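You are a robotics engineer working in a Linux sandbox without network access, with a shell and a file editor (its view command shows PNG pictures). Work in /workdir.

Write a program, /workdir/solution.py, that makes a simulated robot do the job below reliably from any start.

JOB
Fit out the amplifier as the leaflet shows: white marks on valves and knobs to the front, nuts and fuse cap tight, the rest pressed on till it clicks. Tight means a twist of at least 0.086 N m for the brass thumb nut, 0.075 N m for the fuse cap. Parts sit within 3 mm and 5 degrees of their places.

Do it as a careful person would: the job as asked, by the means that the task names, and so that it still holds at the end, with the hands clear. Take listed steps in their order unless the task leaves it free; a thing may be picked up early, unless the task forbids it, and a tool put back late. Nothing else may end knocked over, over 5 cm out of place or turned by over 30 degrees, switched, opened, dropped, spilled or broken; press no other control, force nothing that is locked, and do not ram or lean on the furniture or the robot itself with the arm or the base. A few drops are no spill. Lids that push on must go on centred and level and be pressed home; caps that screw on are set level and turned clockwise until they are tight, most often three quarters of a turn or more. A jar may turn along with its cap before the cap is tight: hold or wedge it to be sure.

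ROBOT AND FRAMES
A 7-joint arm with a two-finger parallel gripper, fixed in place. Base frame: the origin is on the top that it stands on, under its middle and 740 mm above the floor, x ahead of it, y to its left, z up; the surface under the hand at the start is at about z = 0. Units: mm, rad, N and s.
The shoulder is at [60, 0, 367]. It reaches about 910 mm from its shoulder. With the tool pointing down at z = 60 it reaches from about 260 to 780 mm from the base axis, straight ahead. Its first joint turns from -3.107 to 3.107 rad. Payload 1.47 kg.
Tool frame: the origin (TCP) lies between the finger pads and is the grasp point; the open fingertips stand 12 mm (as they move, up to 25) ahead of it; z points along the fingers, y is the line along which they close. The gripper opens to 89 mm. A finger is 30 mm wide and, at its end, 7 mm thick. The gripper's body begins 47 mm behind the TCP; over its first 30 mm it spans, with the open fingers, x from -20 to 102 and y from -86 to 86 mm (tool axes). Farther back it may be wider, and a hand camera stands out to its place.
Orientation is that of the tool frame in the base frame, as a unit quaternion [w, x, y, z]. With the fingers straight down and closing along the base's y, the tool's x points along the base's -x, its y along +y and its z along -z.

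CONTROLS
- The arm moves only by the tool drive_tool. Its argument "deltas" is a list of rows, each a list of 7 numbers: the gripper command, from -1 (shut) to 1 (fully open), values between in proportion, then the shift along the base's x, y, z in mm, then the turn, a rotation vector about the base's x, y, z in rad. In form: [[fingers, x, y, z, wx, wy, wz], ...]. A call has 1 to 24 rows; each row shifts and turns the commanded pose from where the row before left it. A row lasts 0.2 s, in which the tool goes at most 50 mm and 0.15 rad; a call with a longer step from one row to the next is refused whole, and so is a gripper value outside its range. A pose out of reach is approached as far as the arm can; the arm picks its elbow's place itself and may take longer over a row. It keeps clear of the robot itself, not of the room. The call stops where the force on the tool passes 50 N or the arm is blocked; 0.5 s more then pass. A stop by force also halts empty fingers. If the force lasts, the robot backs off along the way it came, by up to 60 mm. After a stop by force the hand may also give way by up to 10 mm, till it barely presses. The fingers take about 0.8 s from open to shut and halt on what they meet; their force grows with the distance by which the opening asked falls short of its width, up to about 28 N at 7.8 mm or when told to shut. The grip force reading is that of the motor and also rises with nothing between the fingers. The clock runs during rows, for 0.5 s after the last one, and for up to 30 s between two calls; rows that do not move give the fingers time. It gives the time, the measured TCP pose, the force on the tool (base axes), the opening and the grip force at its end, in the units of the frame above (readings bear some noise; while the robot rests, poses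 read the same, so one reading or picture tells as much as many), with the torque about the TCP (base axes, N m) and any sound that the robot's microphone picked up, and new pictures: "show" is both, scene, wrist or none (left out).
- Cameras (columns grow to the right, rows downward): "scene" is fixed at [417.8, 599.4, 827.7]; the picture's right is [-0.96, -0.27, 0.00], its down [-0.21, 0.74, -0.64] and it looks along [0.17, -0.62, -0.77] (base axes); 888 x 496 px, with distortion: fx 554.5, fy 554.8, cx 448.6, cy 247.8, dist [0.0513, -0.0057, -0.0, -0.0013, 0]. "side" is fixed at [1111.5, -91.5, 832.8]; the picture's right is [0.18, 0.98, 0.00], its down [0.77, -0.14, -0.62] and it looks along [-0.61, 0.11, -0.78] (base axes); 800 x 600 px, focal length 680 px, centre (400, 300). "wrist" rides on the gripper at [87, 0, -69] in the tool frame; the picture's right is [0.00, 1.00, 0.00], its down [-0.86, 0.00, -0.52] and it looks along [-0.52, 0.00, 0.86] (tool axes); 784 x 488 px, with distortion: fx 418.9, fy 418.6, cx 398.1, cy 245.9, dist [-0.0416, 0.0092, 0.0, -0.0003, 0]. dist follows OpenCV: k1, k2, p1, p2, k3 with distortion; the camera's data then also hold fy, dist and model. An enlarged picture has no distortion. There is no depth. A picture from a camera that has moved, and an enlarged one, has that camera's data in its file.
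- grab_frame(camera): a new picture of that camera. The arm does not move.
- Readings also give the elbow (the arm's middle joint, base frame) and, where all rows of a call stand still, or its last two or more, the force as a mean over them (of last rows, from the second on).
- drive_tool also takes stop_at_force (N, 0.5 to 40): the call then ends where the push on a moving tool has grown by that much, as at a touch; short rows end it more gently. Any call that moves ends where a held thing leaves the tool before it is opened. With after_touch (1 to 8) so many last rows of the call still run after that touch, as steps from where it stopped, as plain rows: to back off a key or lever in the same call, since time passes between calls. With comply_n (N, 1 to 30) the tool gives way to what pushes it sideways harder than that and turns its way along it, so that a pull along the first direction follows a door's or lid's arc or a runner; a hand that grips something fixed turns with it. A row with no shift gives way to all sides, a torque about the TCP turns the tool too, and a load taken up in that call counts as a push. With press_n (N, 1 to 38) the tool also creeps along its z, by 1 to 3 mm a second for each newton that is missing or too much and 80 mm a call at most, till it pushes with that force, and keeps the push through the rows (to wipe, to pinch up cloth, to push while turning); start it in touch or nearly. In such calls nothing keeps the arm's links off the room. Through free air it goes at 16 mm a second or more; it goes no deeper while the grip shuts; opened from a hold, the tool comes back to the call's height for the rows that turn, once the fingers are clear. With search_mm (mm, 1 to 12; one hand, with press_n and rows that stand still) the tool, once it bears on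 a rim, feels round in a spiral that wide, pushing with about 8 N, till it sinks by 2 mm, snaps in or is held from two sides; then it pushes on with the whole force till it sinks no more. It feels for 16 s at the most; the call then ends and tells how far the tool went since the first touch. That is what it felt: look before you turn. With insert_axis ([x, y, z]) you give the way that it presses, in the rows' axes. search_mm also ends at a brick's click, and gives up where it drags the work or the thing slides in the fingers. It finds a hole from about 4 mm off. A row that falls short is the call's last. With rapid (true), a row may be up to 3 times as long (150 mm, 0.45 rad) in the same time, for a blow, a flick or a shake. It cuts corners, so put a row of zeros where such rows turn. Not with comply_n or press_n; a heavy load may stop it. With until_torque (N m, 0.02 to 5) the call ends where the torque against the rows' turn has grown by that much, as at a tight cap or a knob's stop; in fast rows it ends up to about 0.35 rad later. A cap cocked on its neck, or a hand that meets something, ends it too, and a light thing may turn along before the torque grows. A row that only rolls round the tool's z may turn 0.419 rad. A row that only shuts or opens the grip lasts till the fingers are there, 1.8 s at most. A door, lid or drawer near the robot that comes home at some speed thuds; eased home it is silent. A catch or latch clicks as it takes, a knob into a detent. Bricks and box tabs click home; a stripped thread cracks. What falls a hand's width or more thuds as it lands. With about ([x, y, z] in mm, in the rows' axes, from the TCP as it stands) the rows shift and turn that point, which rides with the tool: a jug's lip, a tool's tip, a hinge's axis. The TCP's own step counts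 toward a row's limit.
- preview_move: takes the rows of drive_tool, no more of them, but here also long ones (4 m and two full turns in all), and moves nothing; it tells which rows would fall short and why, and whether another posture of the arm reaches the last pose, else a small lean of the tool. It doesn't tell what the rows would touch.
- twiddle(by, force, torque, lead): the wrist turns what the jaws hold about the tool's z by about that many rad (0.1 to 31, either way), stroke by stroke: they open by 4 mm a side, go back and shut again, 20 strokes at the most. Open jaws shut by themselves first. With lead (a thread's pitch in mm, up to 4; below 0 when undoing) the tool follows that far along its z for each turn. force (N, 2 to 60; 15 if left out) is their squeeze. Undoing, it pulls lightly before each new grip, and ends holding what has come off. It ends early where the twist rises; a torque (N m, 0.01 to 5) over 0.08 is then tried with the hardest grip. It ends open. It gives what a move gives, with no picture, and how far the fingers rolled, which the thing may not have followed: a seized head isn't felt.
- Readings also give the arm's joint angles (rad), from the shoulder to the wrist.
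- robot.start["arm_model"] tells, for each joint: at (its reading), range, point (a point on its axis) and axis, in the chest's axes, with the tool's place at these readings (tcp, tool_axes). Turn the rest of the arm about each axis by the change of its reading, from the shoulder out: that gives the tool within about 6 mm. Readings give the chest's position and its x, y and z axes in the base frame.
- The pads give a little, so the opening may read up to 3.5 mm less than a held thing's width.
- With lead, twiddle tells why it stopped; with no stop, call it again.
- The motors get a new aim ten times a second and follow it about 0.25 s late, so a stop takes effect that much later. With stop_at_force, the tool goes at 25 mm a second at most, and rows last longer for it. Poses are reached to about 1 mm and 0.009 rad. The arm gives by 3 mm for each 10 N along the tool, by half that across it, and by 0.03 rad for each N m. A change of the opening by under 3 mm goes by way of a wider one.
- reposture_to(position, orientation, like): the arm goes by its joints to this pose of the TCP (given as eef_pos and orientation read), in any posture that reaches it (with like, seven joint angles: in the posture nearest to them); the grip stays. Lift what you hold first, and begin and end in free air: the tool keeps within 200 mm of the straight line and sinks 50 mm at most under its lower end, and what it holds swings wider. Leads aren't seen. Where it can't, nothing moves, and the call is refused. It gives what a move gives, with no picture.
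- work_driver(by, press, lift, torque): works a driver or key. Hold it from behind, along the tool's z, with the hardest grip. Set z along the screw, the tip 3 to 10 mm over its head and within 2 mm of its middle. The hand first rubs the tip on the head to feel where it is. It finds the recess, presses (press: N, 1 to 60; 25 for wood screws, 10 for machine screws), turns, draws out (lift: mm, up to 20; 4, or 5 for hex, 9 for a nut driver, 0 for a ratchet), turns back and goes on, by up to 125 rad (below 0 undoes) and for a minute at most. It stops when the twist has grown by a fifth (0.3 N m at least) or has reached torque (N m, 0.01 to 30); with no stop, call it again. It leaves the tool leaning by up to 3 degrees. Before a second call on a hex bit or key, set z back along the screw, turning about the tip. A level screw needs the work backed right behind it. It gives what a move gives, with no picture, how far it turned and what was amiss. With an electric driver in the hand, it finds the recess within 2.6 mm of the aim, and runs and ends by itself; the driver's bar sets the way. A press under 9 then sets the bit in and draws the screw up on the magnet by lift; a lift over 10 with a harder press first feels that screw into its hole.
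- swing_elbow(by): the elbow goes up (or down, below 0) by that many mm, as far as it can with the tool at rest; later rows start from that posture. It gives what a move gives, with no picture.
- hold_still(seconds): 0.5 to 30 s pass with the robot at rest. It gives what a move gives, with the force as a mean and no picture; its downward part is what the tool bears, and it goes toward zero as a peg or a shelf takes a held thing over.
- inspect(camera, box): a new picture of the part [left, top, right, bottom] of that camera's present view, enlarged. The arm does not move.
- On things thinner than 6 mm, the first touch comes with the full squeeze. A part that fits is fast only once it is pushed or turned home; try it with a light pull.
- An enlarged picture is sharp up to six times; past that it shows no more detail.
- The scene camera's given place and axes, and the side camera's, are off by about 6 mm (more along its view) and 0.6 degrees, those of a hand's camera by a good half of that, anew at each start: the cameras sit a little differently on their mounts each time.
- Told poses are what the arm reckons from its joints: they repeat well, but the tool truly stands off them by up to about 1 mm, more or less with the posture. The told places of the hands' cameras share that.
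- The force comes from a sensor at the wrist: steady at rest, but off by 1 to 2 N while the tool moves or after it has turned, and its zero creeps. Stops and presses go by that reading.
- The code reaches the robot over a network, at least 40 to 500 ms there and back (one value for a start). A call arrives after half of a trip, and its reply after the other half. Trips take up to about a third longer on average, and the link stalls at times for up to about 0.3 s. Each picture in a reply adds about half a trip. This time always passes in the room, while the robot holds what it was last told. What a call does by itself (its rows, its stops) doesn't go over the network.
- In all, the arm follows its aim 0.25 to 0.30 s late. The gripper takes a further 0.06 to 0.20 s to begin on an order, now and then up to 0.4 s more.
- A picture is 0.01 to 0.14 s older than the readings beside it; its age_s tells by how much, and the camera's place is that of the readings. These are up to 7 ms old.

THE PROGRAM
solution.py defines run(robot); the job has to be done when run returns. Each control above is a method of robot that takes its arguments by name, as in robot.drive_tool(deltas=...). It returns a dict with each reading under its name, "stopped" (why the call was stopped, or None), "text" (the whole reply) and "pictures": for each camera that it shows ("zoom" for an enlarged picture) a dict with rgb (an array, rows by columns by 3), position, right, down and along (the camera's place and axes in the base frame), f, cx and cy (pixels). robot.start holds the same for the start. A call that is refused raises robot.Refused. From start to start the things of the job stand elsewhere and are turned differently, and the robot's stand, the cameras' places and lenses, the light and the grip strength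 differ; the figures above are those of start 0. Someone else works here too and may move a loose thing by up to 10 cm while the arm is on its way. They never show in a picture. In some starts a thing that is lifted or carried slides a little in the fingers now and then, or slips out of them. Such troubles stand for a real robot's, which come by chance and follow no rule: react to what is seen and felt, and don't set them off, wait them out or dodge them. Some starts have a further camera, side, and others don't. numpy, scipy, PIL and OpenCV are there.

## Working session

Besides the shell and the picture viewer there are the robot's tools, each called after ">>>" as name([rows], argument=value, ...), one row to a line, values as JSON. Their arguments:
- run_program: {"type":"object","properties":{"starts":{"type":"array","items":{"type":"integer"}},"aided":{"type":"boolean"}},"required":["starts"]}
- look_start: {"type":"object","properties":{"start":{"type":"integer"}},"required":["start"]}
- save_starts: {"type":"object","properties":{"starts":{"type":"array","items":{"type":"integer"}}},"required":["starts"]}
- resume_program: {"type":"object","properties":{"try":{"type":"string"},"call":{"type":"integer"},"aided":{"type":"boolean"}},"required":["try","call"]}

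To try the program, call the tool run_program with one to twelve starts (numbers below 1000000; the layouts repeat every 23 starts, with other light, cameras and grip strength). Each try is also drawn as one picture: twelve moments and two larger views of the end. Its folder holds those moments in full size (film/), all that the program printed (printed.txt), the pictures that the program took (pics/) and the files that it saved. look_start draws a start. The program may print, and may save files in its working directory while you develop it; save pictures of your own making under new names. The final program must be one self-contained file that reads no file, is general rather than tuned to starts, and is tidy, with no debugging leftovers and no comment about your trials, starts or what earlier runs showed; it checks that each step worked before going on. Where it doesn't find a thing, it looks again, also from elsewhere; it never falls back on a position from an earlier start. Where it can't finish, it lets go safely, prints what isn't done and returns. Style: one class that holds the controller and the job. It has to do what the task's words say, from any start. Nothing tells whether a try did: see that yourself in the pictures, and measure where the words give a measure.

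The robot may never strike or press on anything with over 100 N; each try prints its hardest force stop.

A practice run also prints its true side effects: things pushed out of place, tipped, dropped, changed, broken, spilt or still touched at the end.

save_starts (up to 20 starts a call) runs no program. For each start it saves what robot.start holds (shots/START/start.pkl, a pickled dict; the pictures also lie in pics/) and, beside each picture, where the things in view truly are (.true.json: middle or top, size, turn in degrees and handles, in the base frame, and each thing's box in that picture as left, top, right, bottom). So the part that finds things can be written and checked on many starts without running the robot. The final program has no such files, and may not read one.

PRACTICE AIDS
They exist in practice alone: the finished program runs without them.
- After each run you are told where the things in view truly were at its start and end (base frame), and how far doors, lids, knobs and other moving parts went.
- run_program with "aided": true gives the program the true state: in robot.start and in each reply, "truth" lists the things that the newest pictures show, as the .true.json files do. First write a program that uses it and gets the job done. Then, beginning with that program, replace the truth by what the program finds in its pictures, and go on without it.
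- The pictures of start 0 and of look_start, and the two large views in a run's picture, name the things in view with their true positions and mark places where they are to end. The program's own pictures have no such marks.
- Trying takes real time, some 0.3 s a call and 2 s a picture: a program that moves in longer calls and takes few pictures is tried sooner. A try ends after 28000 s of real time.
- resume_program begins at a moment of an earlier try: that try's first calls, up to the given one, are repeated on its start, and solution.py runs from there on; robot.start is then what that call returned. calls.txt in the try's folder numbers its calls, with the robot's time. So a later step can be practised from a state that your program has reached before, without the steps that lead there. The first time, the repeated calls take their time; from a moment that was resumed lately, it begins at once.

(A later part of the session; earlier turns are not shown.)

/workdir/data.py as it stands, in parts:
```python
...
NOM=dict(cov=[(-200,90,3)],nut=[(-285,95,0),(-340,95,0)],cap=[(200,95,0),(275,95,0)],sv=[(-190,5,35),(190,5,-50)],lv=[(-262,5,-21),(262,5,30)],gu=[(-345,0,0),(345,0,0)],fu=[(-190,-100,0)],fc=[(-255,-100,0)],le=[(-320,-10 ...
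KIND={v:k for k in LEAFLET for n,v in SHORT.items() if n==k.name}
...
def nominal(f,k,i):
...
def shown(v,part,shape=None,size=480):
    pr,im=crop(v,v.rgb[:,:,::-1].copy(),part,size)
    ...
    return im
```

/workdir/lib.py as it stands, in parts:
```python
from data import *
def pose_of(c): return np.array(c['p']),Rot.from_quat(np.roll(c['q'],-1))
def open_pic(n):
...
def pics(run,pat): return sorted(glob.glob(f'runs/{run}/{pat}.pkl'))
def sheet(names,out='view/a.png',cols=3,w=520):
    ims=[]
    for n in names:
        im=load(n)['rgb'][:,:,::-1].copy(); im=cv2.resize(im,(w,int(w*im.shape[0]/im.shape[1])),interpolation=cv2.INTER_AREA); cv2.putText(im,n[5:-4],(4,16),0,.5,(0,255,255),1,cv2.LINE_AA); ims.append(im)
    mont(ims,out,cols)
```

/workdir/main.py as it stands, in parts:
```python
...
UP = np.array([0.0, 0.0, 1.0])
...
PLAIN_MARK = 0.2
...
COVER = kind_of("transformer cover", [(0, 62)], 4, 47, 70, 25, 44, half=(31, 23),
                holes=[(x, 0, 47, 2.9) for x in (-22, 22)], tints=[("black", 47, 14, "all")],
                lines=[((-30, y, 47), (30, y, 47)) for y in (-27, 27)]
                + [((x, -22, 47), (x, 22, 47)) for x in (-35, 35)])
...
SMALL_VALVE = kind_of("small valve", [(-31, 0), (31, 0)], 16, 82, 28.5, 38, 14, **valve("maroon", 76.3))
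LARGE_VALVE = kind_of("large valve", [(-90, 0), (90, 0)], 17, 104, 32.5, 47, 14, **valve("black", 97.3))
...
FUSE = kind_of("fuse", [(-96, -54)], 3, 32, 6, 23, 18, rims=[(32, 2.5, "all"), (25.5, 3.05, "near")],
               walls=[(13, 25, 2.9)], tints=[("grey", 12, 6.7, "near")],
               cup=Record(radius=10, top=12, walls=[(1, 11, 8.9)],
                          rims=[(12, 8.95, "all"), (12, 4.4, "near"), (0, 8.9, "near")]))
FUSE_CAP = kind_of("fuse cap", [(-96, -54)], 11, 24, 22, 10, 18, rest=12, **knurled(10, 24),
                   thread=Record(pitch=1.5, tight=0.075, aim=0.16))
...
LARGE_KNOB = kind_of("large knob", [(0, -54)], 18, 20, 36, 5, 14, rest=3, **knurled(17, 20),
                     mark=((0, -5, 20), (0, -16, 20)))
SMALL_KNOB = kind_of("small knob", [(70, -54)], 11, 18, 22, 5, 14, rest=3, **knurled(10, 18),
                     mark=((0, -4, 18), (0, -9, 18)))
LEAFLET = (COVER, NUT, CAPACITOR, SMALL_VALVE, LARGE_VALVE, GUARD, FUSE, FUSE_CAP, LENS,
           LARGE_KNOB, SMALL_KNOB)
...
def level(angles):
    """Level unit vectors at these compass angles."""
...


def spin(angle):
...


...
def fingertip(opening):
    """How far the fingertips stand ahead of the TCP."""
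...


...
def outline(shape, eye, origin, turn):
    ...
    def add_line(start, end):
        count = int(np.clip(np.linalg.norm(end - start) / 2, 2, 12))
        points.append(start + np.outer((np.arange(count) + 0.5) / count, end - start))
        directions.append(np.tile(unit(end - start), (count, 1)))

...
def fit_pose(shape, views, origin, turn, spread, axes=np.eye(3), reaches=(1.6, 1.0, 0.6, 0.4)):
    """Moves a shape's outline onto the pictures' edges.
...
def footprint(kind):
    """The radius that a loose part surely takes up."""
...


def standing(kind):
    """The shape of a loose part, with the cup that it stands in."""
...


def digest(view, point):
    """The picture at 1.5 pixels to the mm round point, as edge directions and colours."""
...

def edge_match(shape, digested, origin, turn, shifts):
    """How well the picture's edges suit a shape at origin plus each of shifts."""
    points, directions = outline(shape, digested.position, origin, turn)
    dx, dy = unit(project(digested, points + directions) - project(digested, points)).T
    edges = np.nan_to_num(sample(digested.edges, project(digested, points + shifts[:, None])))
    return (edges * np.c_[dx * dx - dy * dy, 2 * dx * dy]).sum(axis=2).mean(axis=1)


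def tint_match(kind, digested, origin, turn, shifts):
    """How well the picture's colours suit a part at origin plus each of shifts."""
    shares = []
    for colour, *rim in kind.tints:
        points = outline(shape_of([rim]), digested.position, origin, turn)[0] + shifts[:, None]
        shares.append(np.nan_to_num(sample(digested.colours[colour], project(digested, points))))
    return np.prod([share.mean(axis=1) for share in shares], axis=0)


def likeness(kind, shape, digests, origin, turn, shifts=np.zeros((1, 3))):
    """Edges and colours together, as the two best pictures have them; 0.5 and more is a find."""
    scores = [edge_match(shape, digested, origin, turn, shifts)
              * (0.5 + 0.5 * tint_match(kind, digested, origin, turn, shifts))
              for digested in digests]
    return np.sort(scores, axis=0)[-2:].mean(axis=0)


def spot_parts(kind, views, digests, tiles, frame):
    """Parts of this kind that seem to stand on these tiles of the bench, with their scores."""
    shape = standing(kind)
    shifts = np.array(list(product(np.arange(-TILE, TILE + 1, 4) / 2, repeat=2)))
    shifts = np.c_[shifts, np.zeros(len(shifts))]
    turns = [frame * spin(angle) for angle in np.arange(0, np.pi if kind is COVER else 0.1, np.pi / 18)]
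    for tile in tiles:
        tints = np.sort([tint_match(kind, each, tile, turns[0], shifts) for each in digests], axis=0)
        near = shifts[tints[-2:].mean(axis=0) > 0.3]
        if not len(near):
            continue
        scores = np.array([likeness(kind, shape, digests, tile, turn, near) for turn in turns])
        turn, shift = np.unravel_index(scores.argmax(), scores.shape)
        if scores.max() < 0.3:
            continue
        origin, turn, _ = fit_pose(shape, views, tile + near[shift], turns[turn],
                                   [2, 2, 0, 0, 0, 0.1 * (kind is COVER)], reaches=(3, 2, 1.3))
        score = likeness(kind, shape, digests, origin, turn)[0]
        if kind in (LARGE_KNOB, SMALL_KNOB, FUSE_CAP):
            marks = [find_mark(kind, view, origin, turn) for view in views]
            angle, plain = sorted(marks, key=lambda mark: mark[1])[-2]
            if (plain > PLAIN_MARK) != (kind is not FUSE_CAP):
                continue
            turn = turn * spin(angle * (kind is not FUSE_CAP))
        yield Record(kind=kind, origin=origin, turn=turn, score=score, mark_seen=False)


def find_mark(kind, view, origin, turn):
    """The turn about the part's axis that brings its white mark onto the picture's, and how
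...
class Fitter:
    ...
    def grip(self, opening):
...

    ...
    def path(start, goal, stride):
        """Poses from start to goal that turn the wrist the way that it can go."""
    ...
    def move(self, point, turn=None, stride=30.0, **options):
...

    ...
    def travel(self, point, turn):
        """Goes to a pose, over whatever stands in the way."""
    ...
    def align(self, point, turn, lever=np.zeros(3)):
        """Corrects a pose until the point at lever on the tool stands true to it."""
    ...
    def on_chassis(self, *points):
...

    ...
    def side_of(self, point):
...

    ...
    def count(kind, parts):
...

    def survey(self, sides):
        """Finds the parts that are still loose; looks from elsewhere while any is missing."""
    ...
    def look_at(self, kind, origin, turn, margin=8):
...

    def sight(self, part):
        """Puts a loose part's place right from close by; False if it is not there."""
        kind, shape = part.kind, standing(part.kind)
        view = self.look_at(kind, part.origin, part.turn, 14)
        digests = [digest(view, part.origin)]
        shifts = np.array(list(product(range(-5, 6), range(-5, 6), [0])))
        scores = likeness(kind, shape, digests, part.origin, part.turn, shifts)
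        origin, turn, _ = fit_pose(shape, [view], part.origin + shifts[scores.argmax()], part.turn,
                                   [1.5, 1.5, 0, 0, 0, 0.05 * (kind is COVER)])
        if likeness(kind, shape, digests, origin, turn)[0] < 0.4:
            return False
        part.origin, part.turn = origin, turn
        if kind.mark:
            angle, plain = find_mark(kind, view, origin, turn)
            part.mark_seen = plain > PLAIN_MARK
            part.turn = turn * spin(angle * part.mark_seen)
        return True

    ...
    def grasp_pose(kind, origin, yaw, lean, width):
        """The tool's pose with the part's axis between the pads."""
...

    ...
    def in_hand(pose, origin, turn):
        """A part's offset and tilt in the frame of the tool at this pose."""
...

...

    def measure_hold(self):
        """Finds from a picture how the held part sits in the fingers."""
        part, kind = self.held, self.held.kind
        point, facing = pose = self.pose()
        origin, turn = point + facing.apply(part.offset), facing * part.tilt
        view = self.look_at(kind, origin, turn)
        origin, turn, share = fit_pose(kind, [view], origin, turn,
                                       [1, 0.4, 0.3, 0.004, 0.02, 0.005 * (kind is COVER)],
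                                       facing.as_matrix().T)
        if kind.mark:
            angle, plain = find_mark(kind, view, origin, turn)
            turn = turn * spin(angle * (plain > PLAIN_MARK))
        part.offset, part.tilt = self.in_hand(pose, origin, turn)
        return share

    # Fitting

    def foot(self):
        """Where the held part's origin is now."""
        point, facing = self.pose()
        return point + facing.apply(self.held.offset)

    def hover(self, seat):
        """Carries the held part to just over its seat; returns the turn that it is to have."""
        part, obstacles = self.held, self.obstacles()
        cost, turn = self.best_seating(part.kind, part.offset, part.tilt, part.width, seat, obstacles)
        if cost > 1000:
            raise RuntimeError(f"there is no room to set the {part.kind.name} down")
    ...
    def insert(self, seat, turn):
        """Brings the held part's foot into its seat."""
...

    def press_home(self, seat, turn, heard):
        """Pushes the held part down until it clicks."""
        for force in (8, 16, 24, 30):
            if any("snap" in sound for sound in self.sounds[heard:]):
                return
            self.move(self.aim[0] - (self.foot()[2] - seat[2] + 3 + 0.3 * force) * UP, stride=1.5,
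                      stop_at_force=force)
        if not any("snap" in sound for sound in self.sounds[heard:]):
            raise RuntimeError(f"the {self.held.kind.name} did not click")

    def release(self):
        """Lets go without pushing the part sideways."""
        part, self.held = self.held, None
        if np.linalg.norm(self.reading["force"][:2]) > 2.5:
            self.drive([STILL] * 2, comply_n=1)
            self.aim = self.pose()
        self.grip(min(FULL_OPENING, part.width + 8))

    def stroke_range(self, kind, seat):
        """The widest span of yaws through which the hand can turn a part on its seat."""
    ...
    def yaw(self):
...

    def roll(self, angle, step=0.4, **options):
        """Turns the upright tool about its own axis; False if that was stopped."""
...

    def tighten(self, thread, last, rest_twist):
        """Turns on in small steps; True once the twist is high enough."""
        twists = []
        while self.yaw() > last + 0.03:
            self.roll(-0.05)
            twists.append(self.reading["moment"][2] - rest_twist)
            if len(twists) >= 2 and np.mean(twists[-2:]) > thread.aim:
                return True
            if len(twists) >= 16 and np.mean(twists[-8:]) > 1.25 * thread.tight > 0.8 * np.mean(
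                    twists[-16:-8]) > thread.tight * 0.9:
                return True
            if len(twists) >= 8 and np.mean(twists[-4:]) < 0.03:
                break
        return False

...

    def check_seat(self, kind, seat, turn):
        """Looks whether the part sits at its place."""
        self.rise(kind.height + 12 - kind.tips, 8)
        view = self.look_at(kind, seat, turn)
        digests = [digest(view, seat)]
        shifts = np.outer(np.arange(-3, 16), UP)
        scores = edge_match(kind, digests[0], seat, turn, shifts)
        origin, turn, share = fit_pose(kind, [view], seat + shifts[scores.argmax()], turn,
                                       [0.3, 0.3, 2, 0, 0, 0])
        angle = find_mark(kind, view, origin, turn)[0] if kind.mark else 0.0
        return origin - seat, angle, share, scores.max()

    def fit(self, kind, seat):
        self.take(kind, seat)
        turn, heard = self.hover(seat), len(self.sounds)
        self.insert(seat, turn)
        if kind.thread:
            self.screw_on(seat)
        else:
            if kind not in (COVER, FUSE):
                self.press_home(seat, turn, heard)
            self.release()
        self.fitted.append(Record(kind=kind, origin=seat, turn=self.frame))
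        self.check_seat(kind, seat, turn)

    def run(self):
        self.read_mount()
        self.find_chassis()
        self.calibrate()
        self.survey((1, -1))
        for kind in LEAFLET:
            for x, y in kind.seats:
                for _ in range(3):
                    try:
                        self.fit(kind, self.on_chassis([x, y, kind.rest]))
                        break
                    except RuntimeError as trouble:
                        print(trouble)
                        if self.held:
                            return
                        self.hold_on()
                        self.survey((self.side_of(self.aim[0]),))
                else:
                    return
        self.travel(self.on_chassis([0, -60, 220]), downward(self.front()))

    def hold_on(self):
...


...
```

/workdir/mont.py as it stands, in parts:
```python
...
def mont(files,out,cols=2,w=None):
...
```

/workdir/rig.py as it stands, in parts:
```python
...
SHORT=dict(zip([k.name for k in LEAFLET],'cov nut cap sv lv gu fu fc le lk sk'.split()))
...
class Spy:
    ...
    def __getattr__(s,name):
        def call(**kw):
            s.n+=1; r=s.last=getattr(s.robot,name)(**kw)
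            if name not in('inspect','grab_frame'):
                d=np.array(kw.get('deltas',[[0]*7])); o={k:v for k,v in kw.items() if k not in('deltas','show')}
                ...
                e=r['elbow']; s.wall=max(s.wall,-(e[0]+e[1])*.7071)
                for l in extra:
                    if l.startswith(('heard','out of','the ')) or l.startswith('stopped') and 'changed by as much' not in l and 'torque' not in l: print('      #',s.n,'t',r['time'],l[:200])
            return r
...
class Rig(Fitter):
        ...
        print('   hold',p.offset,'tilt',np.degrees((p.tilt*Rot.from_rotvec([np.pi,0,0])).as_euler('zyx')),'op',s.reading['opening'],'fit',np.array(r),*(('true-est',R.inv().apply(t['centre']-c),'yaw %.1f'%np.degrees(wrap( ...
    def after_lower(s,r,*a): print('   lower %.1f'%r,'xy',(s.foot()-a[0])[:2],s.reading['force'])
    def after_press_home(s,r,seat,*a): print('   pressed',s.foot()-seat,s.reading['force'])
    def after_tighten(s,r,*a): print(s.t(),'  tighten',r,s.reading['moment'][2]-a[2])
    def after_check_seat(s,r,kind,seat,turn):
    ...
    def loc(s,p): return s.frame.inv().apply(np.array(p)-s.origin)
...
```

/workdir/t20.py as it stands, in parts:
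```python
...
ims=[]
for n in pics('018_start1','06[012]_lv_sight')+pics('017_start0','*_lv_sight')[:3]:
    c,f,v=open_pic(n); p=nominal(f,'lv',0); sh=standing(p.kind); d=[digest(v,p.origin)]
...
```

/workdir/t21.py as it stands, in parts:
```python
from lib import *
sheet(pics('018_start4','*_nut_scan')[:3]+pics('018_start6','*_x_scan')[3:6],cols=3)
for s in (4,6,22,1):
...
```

```bash
cd /workdir && grep -c ELSEWHERE runs/018*/log.txt; cat > t22.py <<'E'
from lib import *
import collections
S=collections.defaultdict(list)
for run in ['017_start0','018_start1','018_start6','018_start22','018_start5']:
  for n in pics(run,'*_measure_hold'):
    c,f,v=open_pic(n); P,R=pose_of(c); name,off,tilt=c['held']; k=[k for k in LEAFLET if k.name==name][0]
    o,t,s=fit_pose(k,[v],P+R.apply(off),R*tilt,[1,.4,.3,.004,.02,.005*(k is COVER)],R.as_matrix().T)
    o2,t2,s2=fit_pose(k,[v],o,t,[5,.4,5,.004,.2,.005*(k is COVER)],R.as_matrix().T)
    S[SHORT[name]].append([*R.inv().apply(o2-o),np.degrees(R.inv().apply((t2*t.inv()).as_rotvec())[1]),s,edge_match(k,digest(v,o),o,t,np.zeros((1,3)))[0]])
for k,a in S.items():
    a=np.array(a); print(k,len(a),'mean',a.mean(0),'sd',a.std(0),'min',a[:,4:].min(0))
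E
python3 t22.py
```

```text
runs/018_start1/log.txt:0
runs/018_start18/log.txt:0
runs/018_start2/log.txt:0
runs/018_start22/log.txt:1
runs/018_start3/log.txt:0
runs/018_start4/log.txt:1
runs/018_start5/log.txt:0
runs/018_start6/log.txt:3
cov 10 mean [ 0.12  0.02 -0.08  0.04  0.73  0.5 ] sd [0.45 0.06 0.27 0.18 0.08 0.06] min [0.54 0.4 ]
nut 20 mean [ 0.71 -0.01 -0.66  0.29  0.86  0.65] sd [0.51 0.03 0.49 0.22 0.04 0.09] min [0.76 0.48]
cap 16 mean [ 0.08 -0.   -0.17 -0.11  0.83  0.72] sd [0.11 0.02 0.22 0.14 0.04 0.04] min [0.77 0.66]
sv 14 mean [ 0.08 -0.01 -0.44 -0.32  0.75  0.51] sd [0.18 0.02 0.33 0.2  0.04 0.04] min [0.67 0.44]
lv 4 mean [ 0.11  0.   -0.43 -0.23  0.73  0.55] sd [0.02 0.04 0.12 0.07 0.02 0.03] min [0.7  0.51]
gu 4 mean [-0.    0.04  0.01  0.    0.88  0.57] sd [0.04 0.07 0.05 0.   0.02 0.02] min [0.85 0.55]
fu 2 mean [-0.32 -0.04 -0.11 -0.79  0.76  0.43] sd [0.08 0.08 0.04 0.22 0.01 0.01] min [0.76 0.43]
fc 2 mean [-0.4  -0.07  0.56  0.2   0.79  0.51] sd [0.34 0.05 0.48 0.15 0.08 0.12] min [0.7  0.39]
le 2 mean [ 0.3   0.03 -0.37 -0.08  0.92  0.53] sd [0.36 0.01 0.45 0.09 0.02 0.03] min [0.9 0.5]
lk 2 mean [-0.11 -0.02  0.11 -0.03  0.8   0.59] sd [0.18 0.01 0.17 0.09 0.   0.04] min [0.8  0.55]
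sk 2 mean [ 0.02 -0.01 -0.01  0.05  0.81  0.52] sd [0.   0.   0.01 0.01 0.01 0.05] min [0.8  0.47]
```

```bash
cd /workdir && cp main.py src/main_v1.py && python3 - <<'E'
import re
s=open('main.py').read()
def rep(a,b,n=1):
    global s
    assert s.count(a)==n,(a,s.count(a)); s=s.replace(a,b)
rep('''    """Edges and colours together, as the two best pictures have them; 0.5 and more is a find."""
    scores = [edge_match(shape, digested, origin, turn, shifts)
              * (0.5 + 0.5 * tint_match(kind, digested, origin, turn, shifts))
              for digested in digests]
    return np.sort(scores, axis=0)[-2:].mean(axis=0)
''','''    """Edges and colours together, as the best pictures have them; 0.5 and more is a find."""
    edges = [edge_match(shape, digested, origin, turn, shifts) for digested in digests]
    tints = [tint_match(kind, digested, origin, turn, shifts) for digested in digests]
    return np.sort(edges, axis=0)[-2:].mean(axis=0) * (0.5 + 0.5 * np.max(tints, axis=0))
''')
rep('''        tints = np.sort([tint_match(kind, each, tile, turns[0], shifts) for each in digests], axis=0)
        near = shifts[tints[-2:].mean(axis=0) > 0.3]
''','''        tints = [tint_match(kind, each, tile, turns[0], shifts) for each in digests]
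        near = shifts[np.max(tints, axis=0) > 0.5]
''')
rep('''        digests = [digest(view, part.origin)]
        shifts = np.array(list(product(range(-5, 6), range(-5, 6), [0])))
        scores = likeness(kind, shape, digests, part.origin, part.turn, shifts)
''','''        digested = digest(view, part.origin)
        shifts = np.array(list(product(range(-5, 6), range(-5, 6), [0])))
        scores = edge_match(shape, digested, part.origin, part.turn, shifts)
''')
rep('''        if likeness(kind, shape, digests, origin, turn)[0] < 0.4:
''','''        if edge_match(shape, digested, origin, turn)[0] < 0.36:
''')
rep('def edge_match(shape, digested, origin, turn, shifts):','def edge_match(shape, digested, origin, turn, shifts=np.zeros((1, 3))):')
a=s.index('    def measure_hold'); b=s.index('    # Fitting')
s=s[:a]+'''    def measure_hold(self):
        """Finds from a picture how the held part sits in the fingers; True if it has slid."""
        part, kind = self.held, self.held.kind
        point, facing = pose = self.pose()
        origin, turn, axes = point + facing.apply(part.offset), facing * part.tilt, facing.as_matrix().T
        view = self.look_at(kind, origin, turn, 14)
        digested, twist = digest(view, origin), 0.005 * (kind is COVER)
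        shifts = facing.apply(list(product(range(-10, 11), [0], range(-6, 21))))
        pads = point + facing.apply([0, 0, fingertip(part.width) - 8])
        starts = []
        for angle in np.arange(-0.4, 0.41, 0.08):
            swing = Rot.from_rotvec(angle * axes[1])
            start = pads + swing.apply(origin - pads), swing * turn
            scores = edge_match(kind, digested, *start, shifts)
            starts.append((scores.max(), start[0] + shifts[scores.argmax()], start[1]))
        far = max((fit_pose(kind, [view], *start[1:], [3, 0.4, 3, 0.004, 0.1, twist], axes)
                   for start in sorted(starts, key=lambda start: -start[0])[:3]), key=lambda fit: fit[2])
        near = fit_pose(kind, [view], origin, turn, [1, 0.4, 0.3, 0.004, 0.02, twist], axes)
        slid = far[2] > near[2] + 0.02 and np.linalg.norm(far[0] - origin) > 1.8
        origin, turn, share = far if slid else near
        if kind.mark:
            angle, plain = find_mark(kind, view, origin, turn)
            turn = turn * spin(angle * (plain > PLAIN_MARK))
        part.offset, part.tilt = self.in_hand(pose, origin, turn)
        return slid, near[2], far[2], np.linalg.norm(far[0] - near[0])

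'''+s[b:]
a=s.index('    def press_home'); b=s.index('    def release')
s=s[:a]+'''    def press_home(self, seat, turn, heard):
        """Pushes the held part down until it clicks or, if it has no catch, rests on its seat."""
        kind = self.held.kind
        for force in (8, 16, 24, 30, None):
            gap = self.foot()[2] - seat[2]
            if gap < 1.5 if kind in (COVER, FUSE) else any("snap" in sound for sound in self.sounds[heard:]):
                return
            if not force:
                raise RuntimeError(f"the {kind.name} does not go home")
            self.move(self.aim[0] - (gap + 3 + 0.3 * force) * UP, stride=1.5, stop_at_force=force)

'''+s[b:]
rep('''            if kind not in (COVER, FUSE):
                self.press_home(seat, turn, heard)
''','''            self.press_home(seat, turn, heard)
''')
a=s.index('    def tighten'); b=s.index('    def check_seat')
s=s[:a]+'''    def tighten(self, thread, rest_twist):
        """Turns on in small steps, over a whole rib of the knurl; returns the highest twist."""
        twists = [0.0]
        while len(twists) < 24 and np.mean(twists[-2:]) < thread.aim:
            self.roll(-0.05)
            twists.append(self.reading["moment"][2] - rest_twist)
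        return np.convolve(twists, [0.5, 0.5]).max()

    def screw_on(self, seat):
        """Turns the held part down its thread, stroke by stroke, until it is tight."""
        kind, thread, width = self.held.kind, self.held.kind.thread, self.held.width
        last, first = self.stroke_range(kind, seat)
        height, turned, snug, twists = self.foot()[2] - seat[2], 0.0, False, [0.0]
        if self.pose()[1].apply(UP)[2] < -0.998 and last + 0.1 < self.yaw() < first + 0.3:
            turned = self.yaw()
            self.roll(last - turned, 0.25, press_n=3, until_torque=0.05)
            turned -= self.yaw()
        self.held = None
        while turned < 2 * np.pi * (height + 4) / thread.pitch:
            self.grip(width + 6)
            self.roll(first - self.yaw())
            left = height - turned * thread.pitch / (2 * np.pi)
            pose = self.grasp_pose(kind, seat + max(0, left) * UP, first, 0, kind.width)
            self.move(*pose)
            self.align(*pose)
            rest_twist = self.reading["moment"][2]
            self.grip(0 if snug else width - 3)
            if abs(self.reading["opening"] - width) > 2.5:
                raise RuntimeError(f"the {kind.name} is not on its thread")
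            if snug:
                twists.append(self.tighten(thread, rest_twist))
                if twists[-1] >= thread.aim or min(twists[-2:]) > 1.2 * thread.tight:
                    self.grip(width + 7)
                    return
                snug = twists[-1] > 0.05
            else:
                press = {"press_n": 3} if turned < 2.5 else {}
                stopped = not self.roll(last - first, 0.4 if left > 1 else 0.25, until_torque=0.05, **press)
                snug = stopped and left < 2.5 or left < -0.5
            turned += first - self.yaw()
        raise RuntimeError(f"the {kind.name} does not get tight")

'''+s[b:]
a=s.index('        for kind in LEAFLET:\n            for x, y in kind.seats:'); b=s.index('        self.travel(self.on_chassis([0, -60, 220])')
s=s[:a]+'''        for kind in LEAFLET:
            for x, y in kind.seats:
                for _ in range(2):
                    try:
                        self.fit(kind, self.on_chassis([x, y, kind.rest]))
                        break
                    except RuntimeError as trouble:
                        print(trouble)
                        if self.held:
                            return
                        self.hold_on()
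                        self.survey((self.side_of(self.aim[0]),))
'''+s[b:]
open('main.py','w').write(s)
r=open('rig.py').read()
r=r.replace("print(s.t(),'  tighten',r,s.reading['moment'][2]-a[2])","print(s.t(),'  tighten %.3f'%r)")
r=r.replace("for l in extra:\n","if r['stopped'] and 'changed by as much' not in r['text'] and 'torque' not in r['text']: print('      ##',r['text'].replace('\\n',' | ')[-400:])\n                for l in extra:\n")
open('rig.py','w').write(r)
E
cat > t23.py <<'E'
from lib import *
import collections,time
# survey scores: true vs false
for run in ['018_start6','018_start22','018_start4','018_start3']:
  N=pics(run,'*_x_scan')[:6]; found=[]; t0=time.time()
  for side,NN in ((1,N[:3]),(-1,N[3:])):
    V=[open_pic(n) for n in NN]; f=V[0][1]; V=[v[2] for v in V]
    D=[digest(v,f.on_chassis([side*260,-10,-50])) for v in V]
    T=np.array([[x,y,-50] for x in range(-520,521,40) for y in range(-520,521,40)]); X,Y,_=f.frame.inv().apply(T).T
    tiles=f.origin+T[(side*X>-20)&(side*X<470)&(abs(Y+15)<200)&((abs(X)>115)|(abs(Y-8)>80))]
    found+=[c for k in LEAFLET for c in spot_parts(k,V,D,tiles,f.frame)]
  keep=[]; out=[]
  for c in sorted(found,key=lambda c:-c.score):
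    if c.score<.44: break
    k=SHORT[c.kind.name]; e=min(np.linalg.norm((nominal(f,k,i).origin-c.origin)[:2]) for i in range(len(NOM[k])))
    free=all(np.linalg.norm(c.origin-q.origin)>footprint(c.kind)+footprint(q.kind)-2 for q in keep)
    if free: keep.append(c); out.append('%s%.2f%s'%(k,c.score,'' if e<3 else '!!(%d,%d)'%tuple(f.frame.inv().apply(c.origin-f.origin)[:2])))
    elif e>3 and c.score>.55: out.append('(%s%.2f)'%(k,c.score))
  print(run,'%.0fs'%(time.time()-t0),' '.join(out))
# close looks
S=collections.defaultdict(list); rng=np.random.default_rng(0)
for run in ['017_start0','018_start6','018_start22']:
  for n in pics(run,'*_sight'):
    c,f,v=open_pic(n); k=n.split('_')[-2]; p=min((nominal(f,k,i) for i in range(len(NOM[k]))),key=lambda p:np.linalg.norm(p.origin-c['p'])); sh=standing(p.kind); d=digest(v,p.origin)
    shifts=np.array(list(product(range(-5,6),range(-5,6),[0]))); r=[]
    for off in [np.zeros(3)]+[level(np.float64(rng.uniform(0,6.3)))*rng.uniform(12,40) for _ in range(5)]:
        o=p.origin+off; o,t,s=fit_pose(sh,[v],o+shifts[edge_match(sh,d,o,p.turn,shifts).argmax()],p.turn,[1.5,1.5,0,0,0,.05*(k=='cov')]); r.append(edge_match(sh,d,o,t)[0])
    S[k].append([r[0],max(r[1:])])
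for k,a in S.items(): print(k,'true min %.2f false max %.2f'%(np.min(a,0)[0],np.max(a,0)[1]))
E
python3 t23.py
```

```text
018_start6 13s nut0.82 cap0.80 nut0.79 cap0.78 le0.76 lk0.75 fc0.72 gu0.72 lv0.69 gu0.69 (fu0.68) (fu0.68) fu0.66 sk0.65 sv0.61 lv0.61 (lv0.58) cov0.54 sv0.52 fc0.47!!(51,183)
018_start22 13s nut0.83 cap0.80 nut0.79 cap0.79 le0.78 fc0.77 lk0.76 lv0.73 gu0.68 (fu0.67) (fu0.67) sk0.67 sv0.67 gu0.66 lv0.66 (lv0.65) fu0.64 cov0.57 (lv0.56) sv0.55
018_start4 14s nut0.84 nut0.79 cap0.79 cap0.79 le0.78 fc0.77 lk0.76 gu0.74!!(-348,-8) lv0.71 gu0.69 (fu0.68) (fu0.68) sv0.67 sk0.67 lv0.67 (lv0.65) fu0.64 (nut0.60) (nut0.60) sv0.57 (lv0.56) (lv0.55) cov0.55
018_start3 13s nut0.83 cap0.81 cap0.80 nut0.79 fc0.77 le0.76 lk0.76 lv0.74 gu0.73 sv0.70 sk0.70 gu0.69 lv0.68 (lv0.68) (fu0.67) (fu0.67) fu0.65 sv0.59 cov0.58 (lv0.58)
cov true min 0.69 false max 0.32
nut true min 0.74 false max 0.27
cap true min 0.78 false max 0.28
sv true min 0.62 false max 0.52
lv true min 0.58 false max 0.40
gu true min 0.67 false max 0.46
fu true min 0.54 false max 0.25
fc true min 0.73 false max 0.31
le true min 0.66 false max 0.23
lk true min 0.77 false max 0.28
sk true min 0.64 false max 0.32
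```

```bash
cd /workdir && sed -i 's/origin, turn)\[0\] < 0.36:/origin, turn)[0] < 0.45:/' main.py && cat > t21.py <<'E'
from lib import *
ims=[]
for s in (6,22,3):
    N=pics(f'018_start{s}','*_x_scan')[3:6]
    V=[open_pic(n) for n in N]; f=V[0][1]; V=[v[2] for v in V]
    for k,kk in (('cov','cov'),('sv','sv'),('sv','lv'),('lv','lv'),('lv','sv')):
        p=nominal(f,k,0); p.kind=KIND[kk]; sh=standing(p.kind); D=[digest(v,p.origin) for v in V]; z=np.zeros((1,3))
        o,t,_=fit_pose(sh,V,p.origin,p.turn,[2,2,0,0,0,.1*(k=='cov')],reaches=(3,2,1.3)); p.origin,p.turn=o,t
        print(s,k,'as',kk,'edge',np.array([edge_match(sh,d,o,t,z)[0] for d in D]),'tint',np.array([tint_match(p.kind,d,o,t,z)[0] for d in D]),likeness(p.kind,sh,D,o,t))
        if k=='cov' and s==22: ims+=[shown(v,p) for v in V]
mont(ims,'view/a.png',3)
E
python3 t21.py
```

```text
6 cov as cov edge [0.53 0.48 0.55] tint [1. 1. 1.] [0.54]
6 sv as sv edge [0.61 0.64 0.45] tint [0.   0.95 0.25] [0.61]
6 sv as lv edge [0.6  0.56 0.36] tint [1.   0.09 0.96] [0.58]
6 lv as lv edge [0.62 0.76 0.6 ] tint [1. 1. 1.] [0.69]
6 lv as sv edge [0.64 0.71 0.53] tint [0. 0. 0.] [0.34]
22 cov as cov edge [0.58 0.55 0.54] tint [1. 1. 1.] [0.57]
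22 sv as sv edge [0.65 0.7  0.48] tint [0.07 0.99 0.78] [0.67]
22 sv as lv edge [0.65 0.6  0.37] tint [1.   0.03 0.51] [0.63]
22 lv as lv edge [0.67 0.78 0.65] tint [1. 1. 1.] [0.73]
22 lv as sv edge [0.67 0.73 0.59] tint [0. 0. 0.] [0.35]
3 cov as cov edge [0.58 0.49 0.58] tint [1. 1. 1.] [0.58]
3 sv as sv edge [0.71 0.71 0.58] tint [0.29 0.98 0.51] [0.7]
3 sv as lv edge [0.7  0.62 0.44] tint [1.   0.02 0.77] [0.66]
3 lv as lv edge [0.68 0.78 0.68] tint [1. 1. 1.] [0.73]
3 lv as sv edge [0.68 0.73 0.62] tint [0. 0. 0.] [0.35]
```

View /workdir/view/a.png

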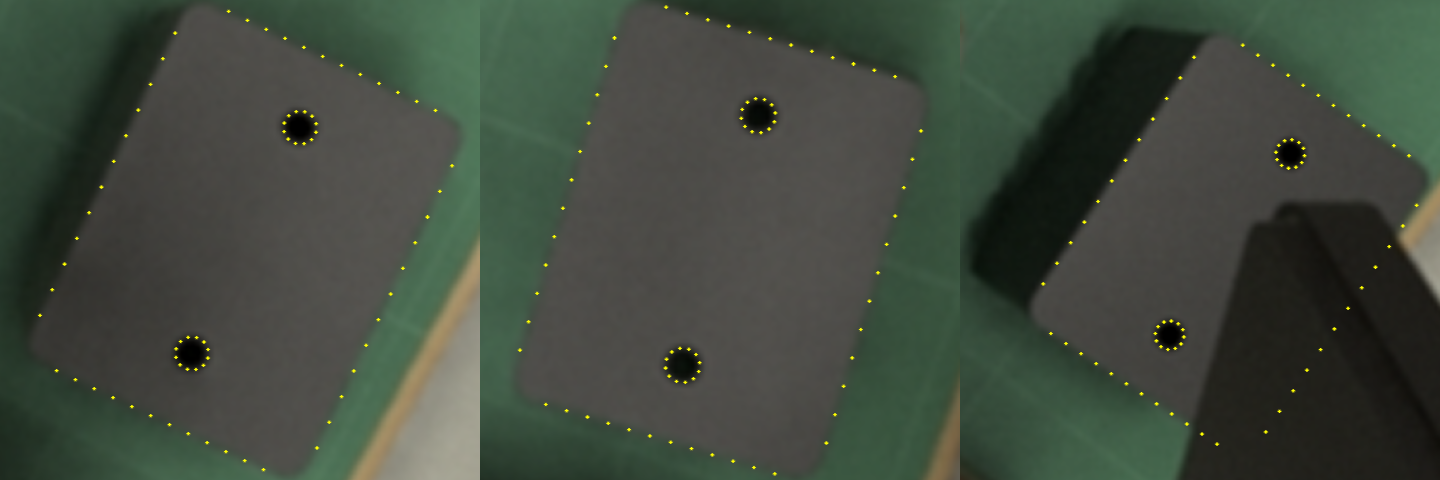

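```bash
cd /workdir && python3 - <<'E'
s=open('main.py').read()
def rep(a,b,n=1):
    global s
    assert s.count(a)==n,(a,s.count(a)); s=s.replace(a,b)
rep("np.linalg.norm(end - start) / 2, 2, 12))","np.linalg.norm(end - start) / 2, 2, 24))")
rep('''        if kind in (LARGE_KNOB, SMALL_KNOB, FUSE_CAP):
            marks''','''        if kind is LARGE_VALVE and any(tint_match(SMALL_VALVE, each, origin, turn) > 0.6
                                       for each in digests):
            continue
        if kind in (LARGE_KNOB, SMALL_KNOB, FUSE_CAP):
            marks''')
rep("def tint_match(kind, digested, origin, turn, shifts):","def tint_match(kind, digested, origin, turn, shifts=np.zeros((1, 3))):")
open('main.py','w').write(s)
r=open('rig.py').read()
r=r.replace("    def after_lower","    def hold_on(s):\n        print('   TROUBLE at',s.loc(s.pose()[0]),s.robot.last['text'].replace('\\n',' | ')[:60]); super().hold_on()\n    def after_lower")
open('rig.py','w').write(r)
E
python3 t23.py | head -4; cat > solution.py <<'E'
import sys; sys.path.insert(0,'/workdir')
from rig import *
import traceback
def run(robot):
    out=sys.stdout; sys.stdout=open('log.txt','w',buffering=1)
    t0=time.time(); f=Rig(robot)
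    try: f.run()
    except Exception: print(traceback.format_exc()[-900:])
    print('real %.0f wall %.0f fitted %d'%(time.time()-t0,f.robot.wall,len(f.fitted))); sys.stdout=out; print(open('log.txt').read().splitlines()[-1])
E
rm -f runs/018_start{1,2,3,5,18}/*_scan.pkl.tmp
```

```text
018_start6 16s nut0.82 nut0.79 cap0.78 cap0.76 le0.76 lk0.75 fc0.72 gu0.72 lv0.69 gu0.69 (fu0.68) (fu0.68) fu0.66 sk0.65 sv0.61 lv0.61 cov0.54 sv0.52 fc0.47!!(51,183)
018_start22 16s nut0.83 nut0.79 cap0.78 le0.78 fc0.77 cap0.77 lk0.76 lv0.73 gu0.68 (fu0.67) (fu0.67) sk0.67 sv0.67 gu0.66 lv0.66 (lv0.65) fu0.64 cov0.56 (lv0.56) sv0.55
018_start4 15s nut0.84 nut0.79 le0.78 fc0.77 cap0.77 cap0.76 lk0.76 gu0.74!!(-348,-8) lv0.71 gu0.69 (fu0.68) (fu0.68) sv0.67 sk0.67 lv0.67 (lv0.65) fu0.64 (nut0.60) (nut0.60) sv0.57 (lv0.56) (lv0.55) cov0.55
018_start3 15s nut0.83 cap0.81 nut0.79 cap0.78 fc0.77 le0.76 lk0.76 lv0.74 gu0.73 sv0.70 sk0.70 gu0.69 lv0.68 (fu0.67) (fu0.67) fu0.65 sv0.59 cov0.58 (lv0.58)
```

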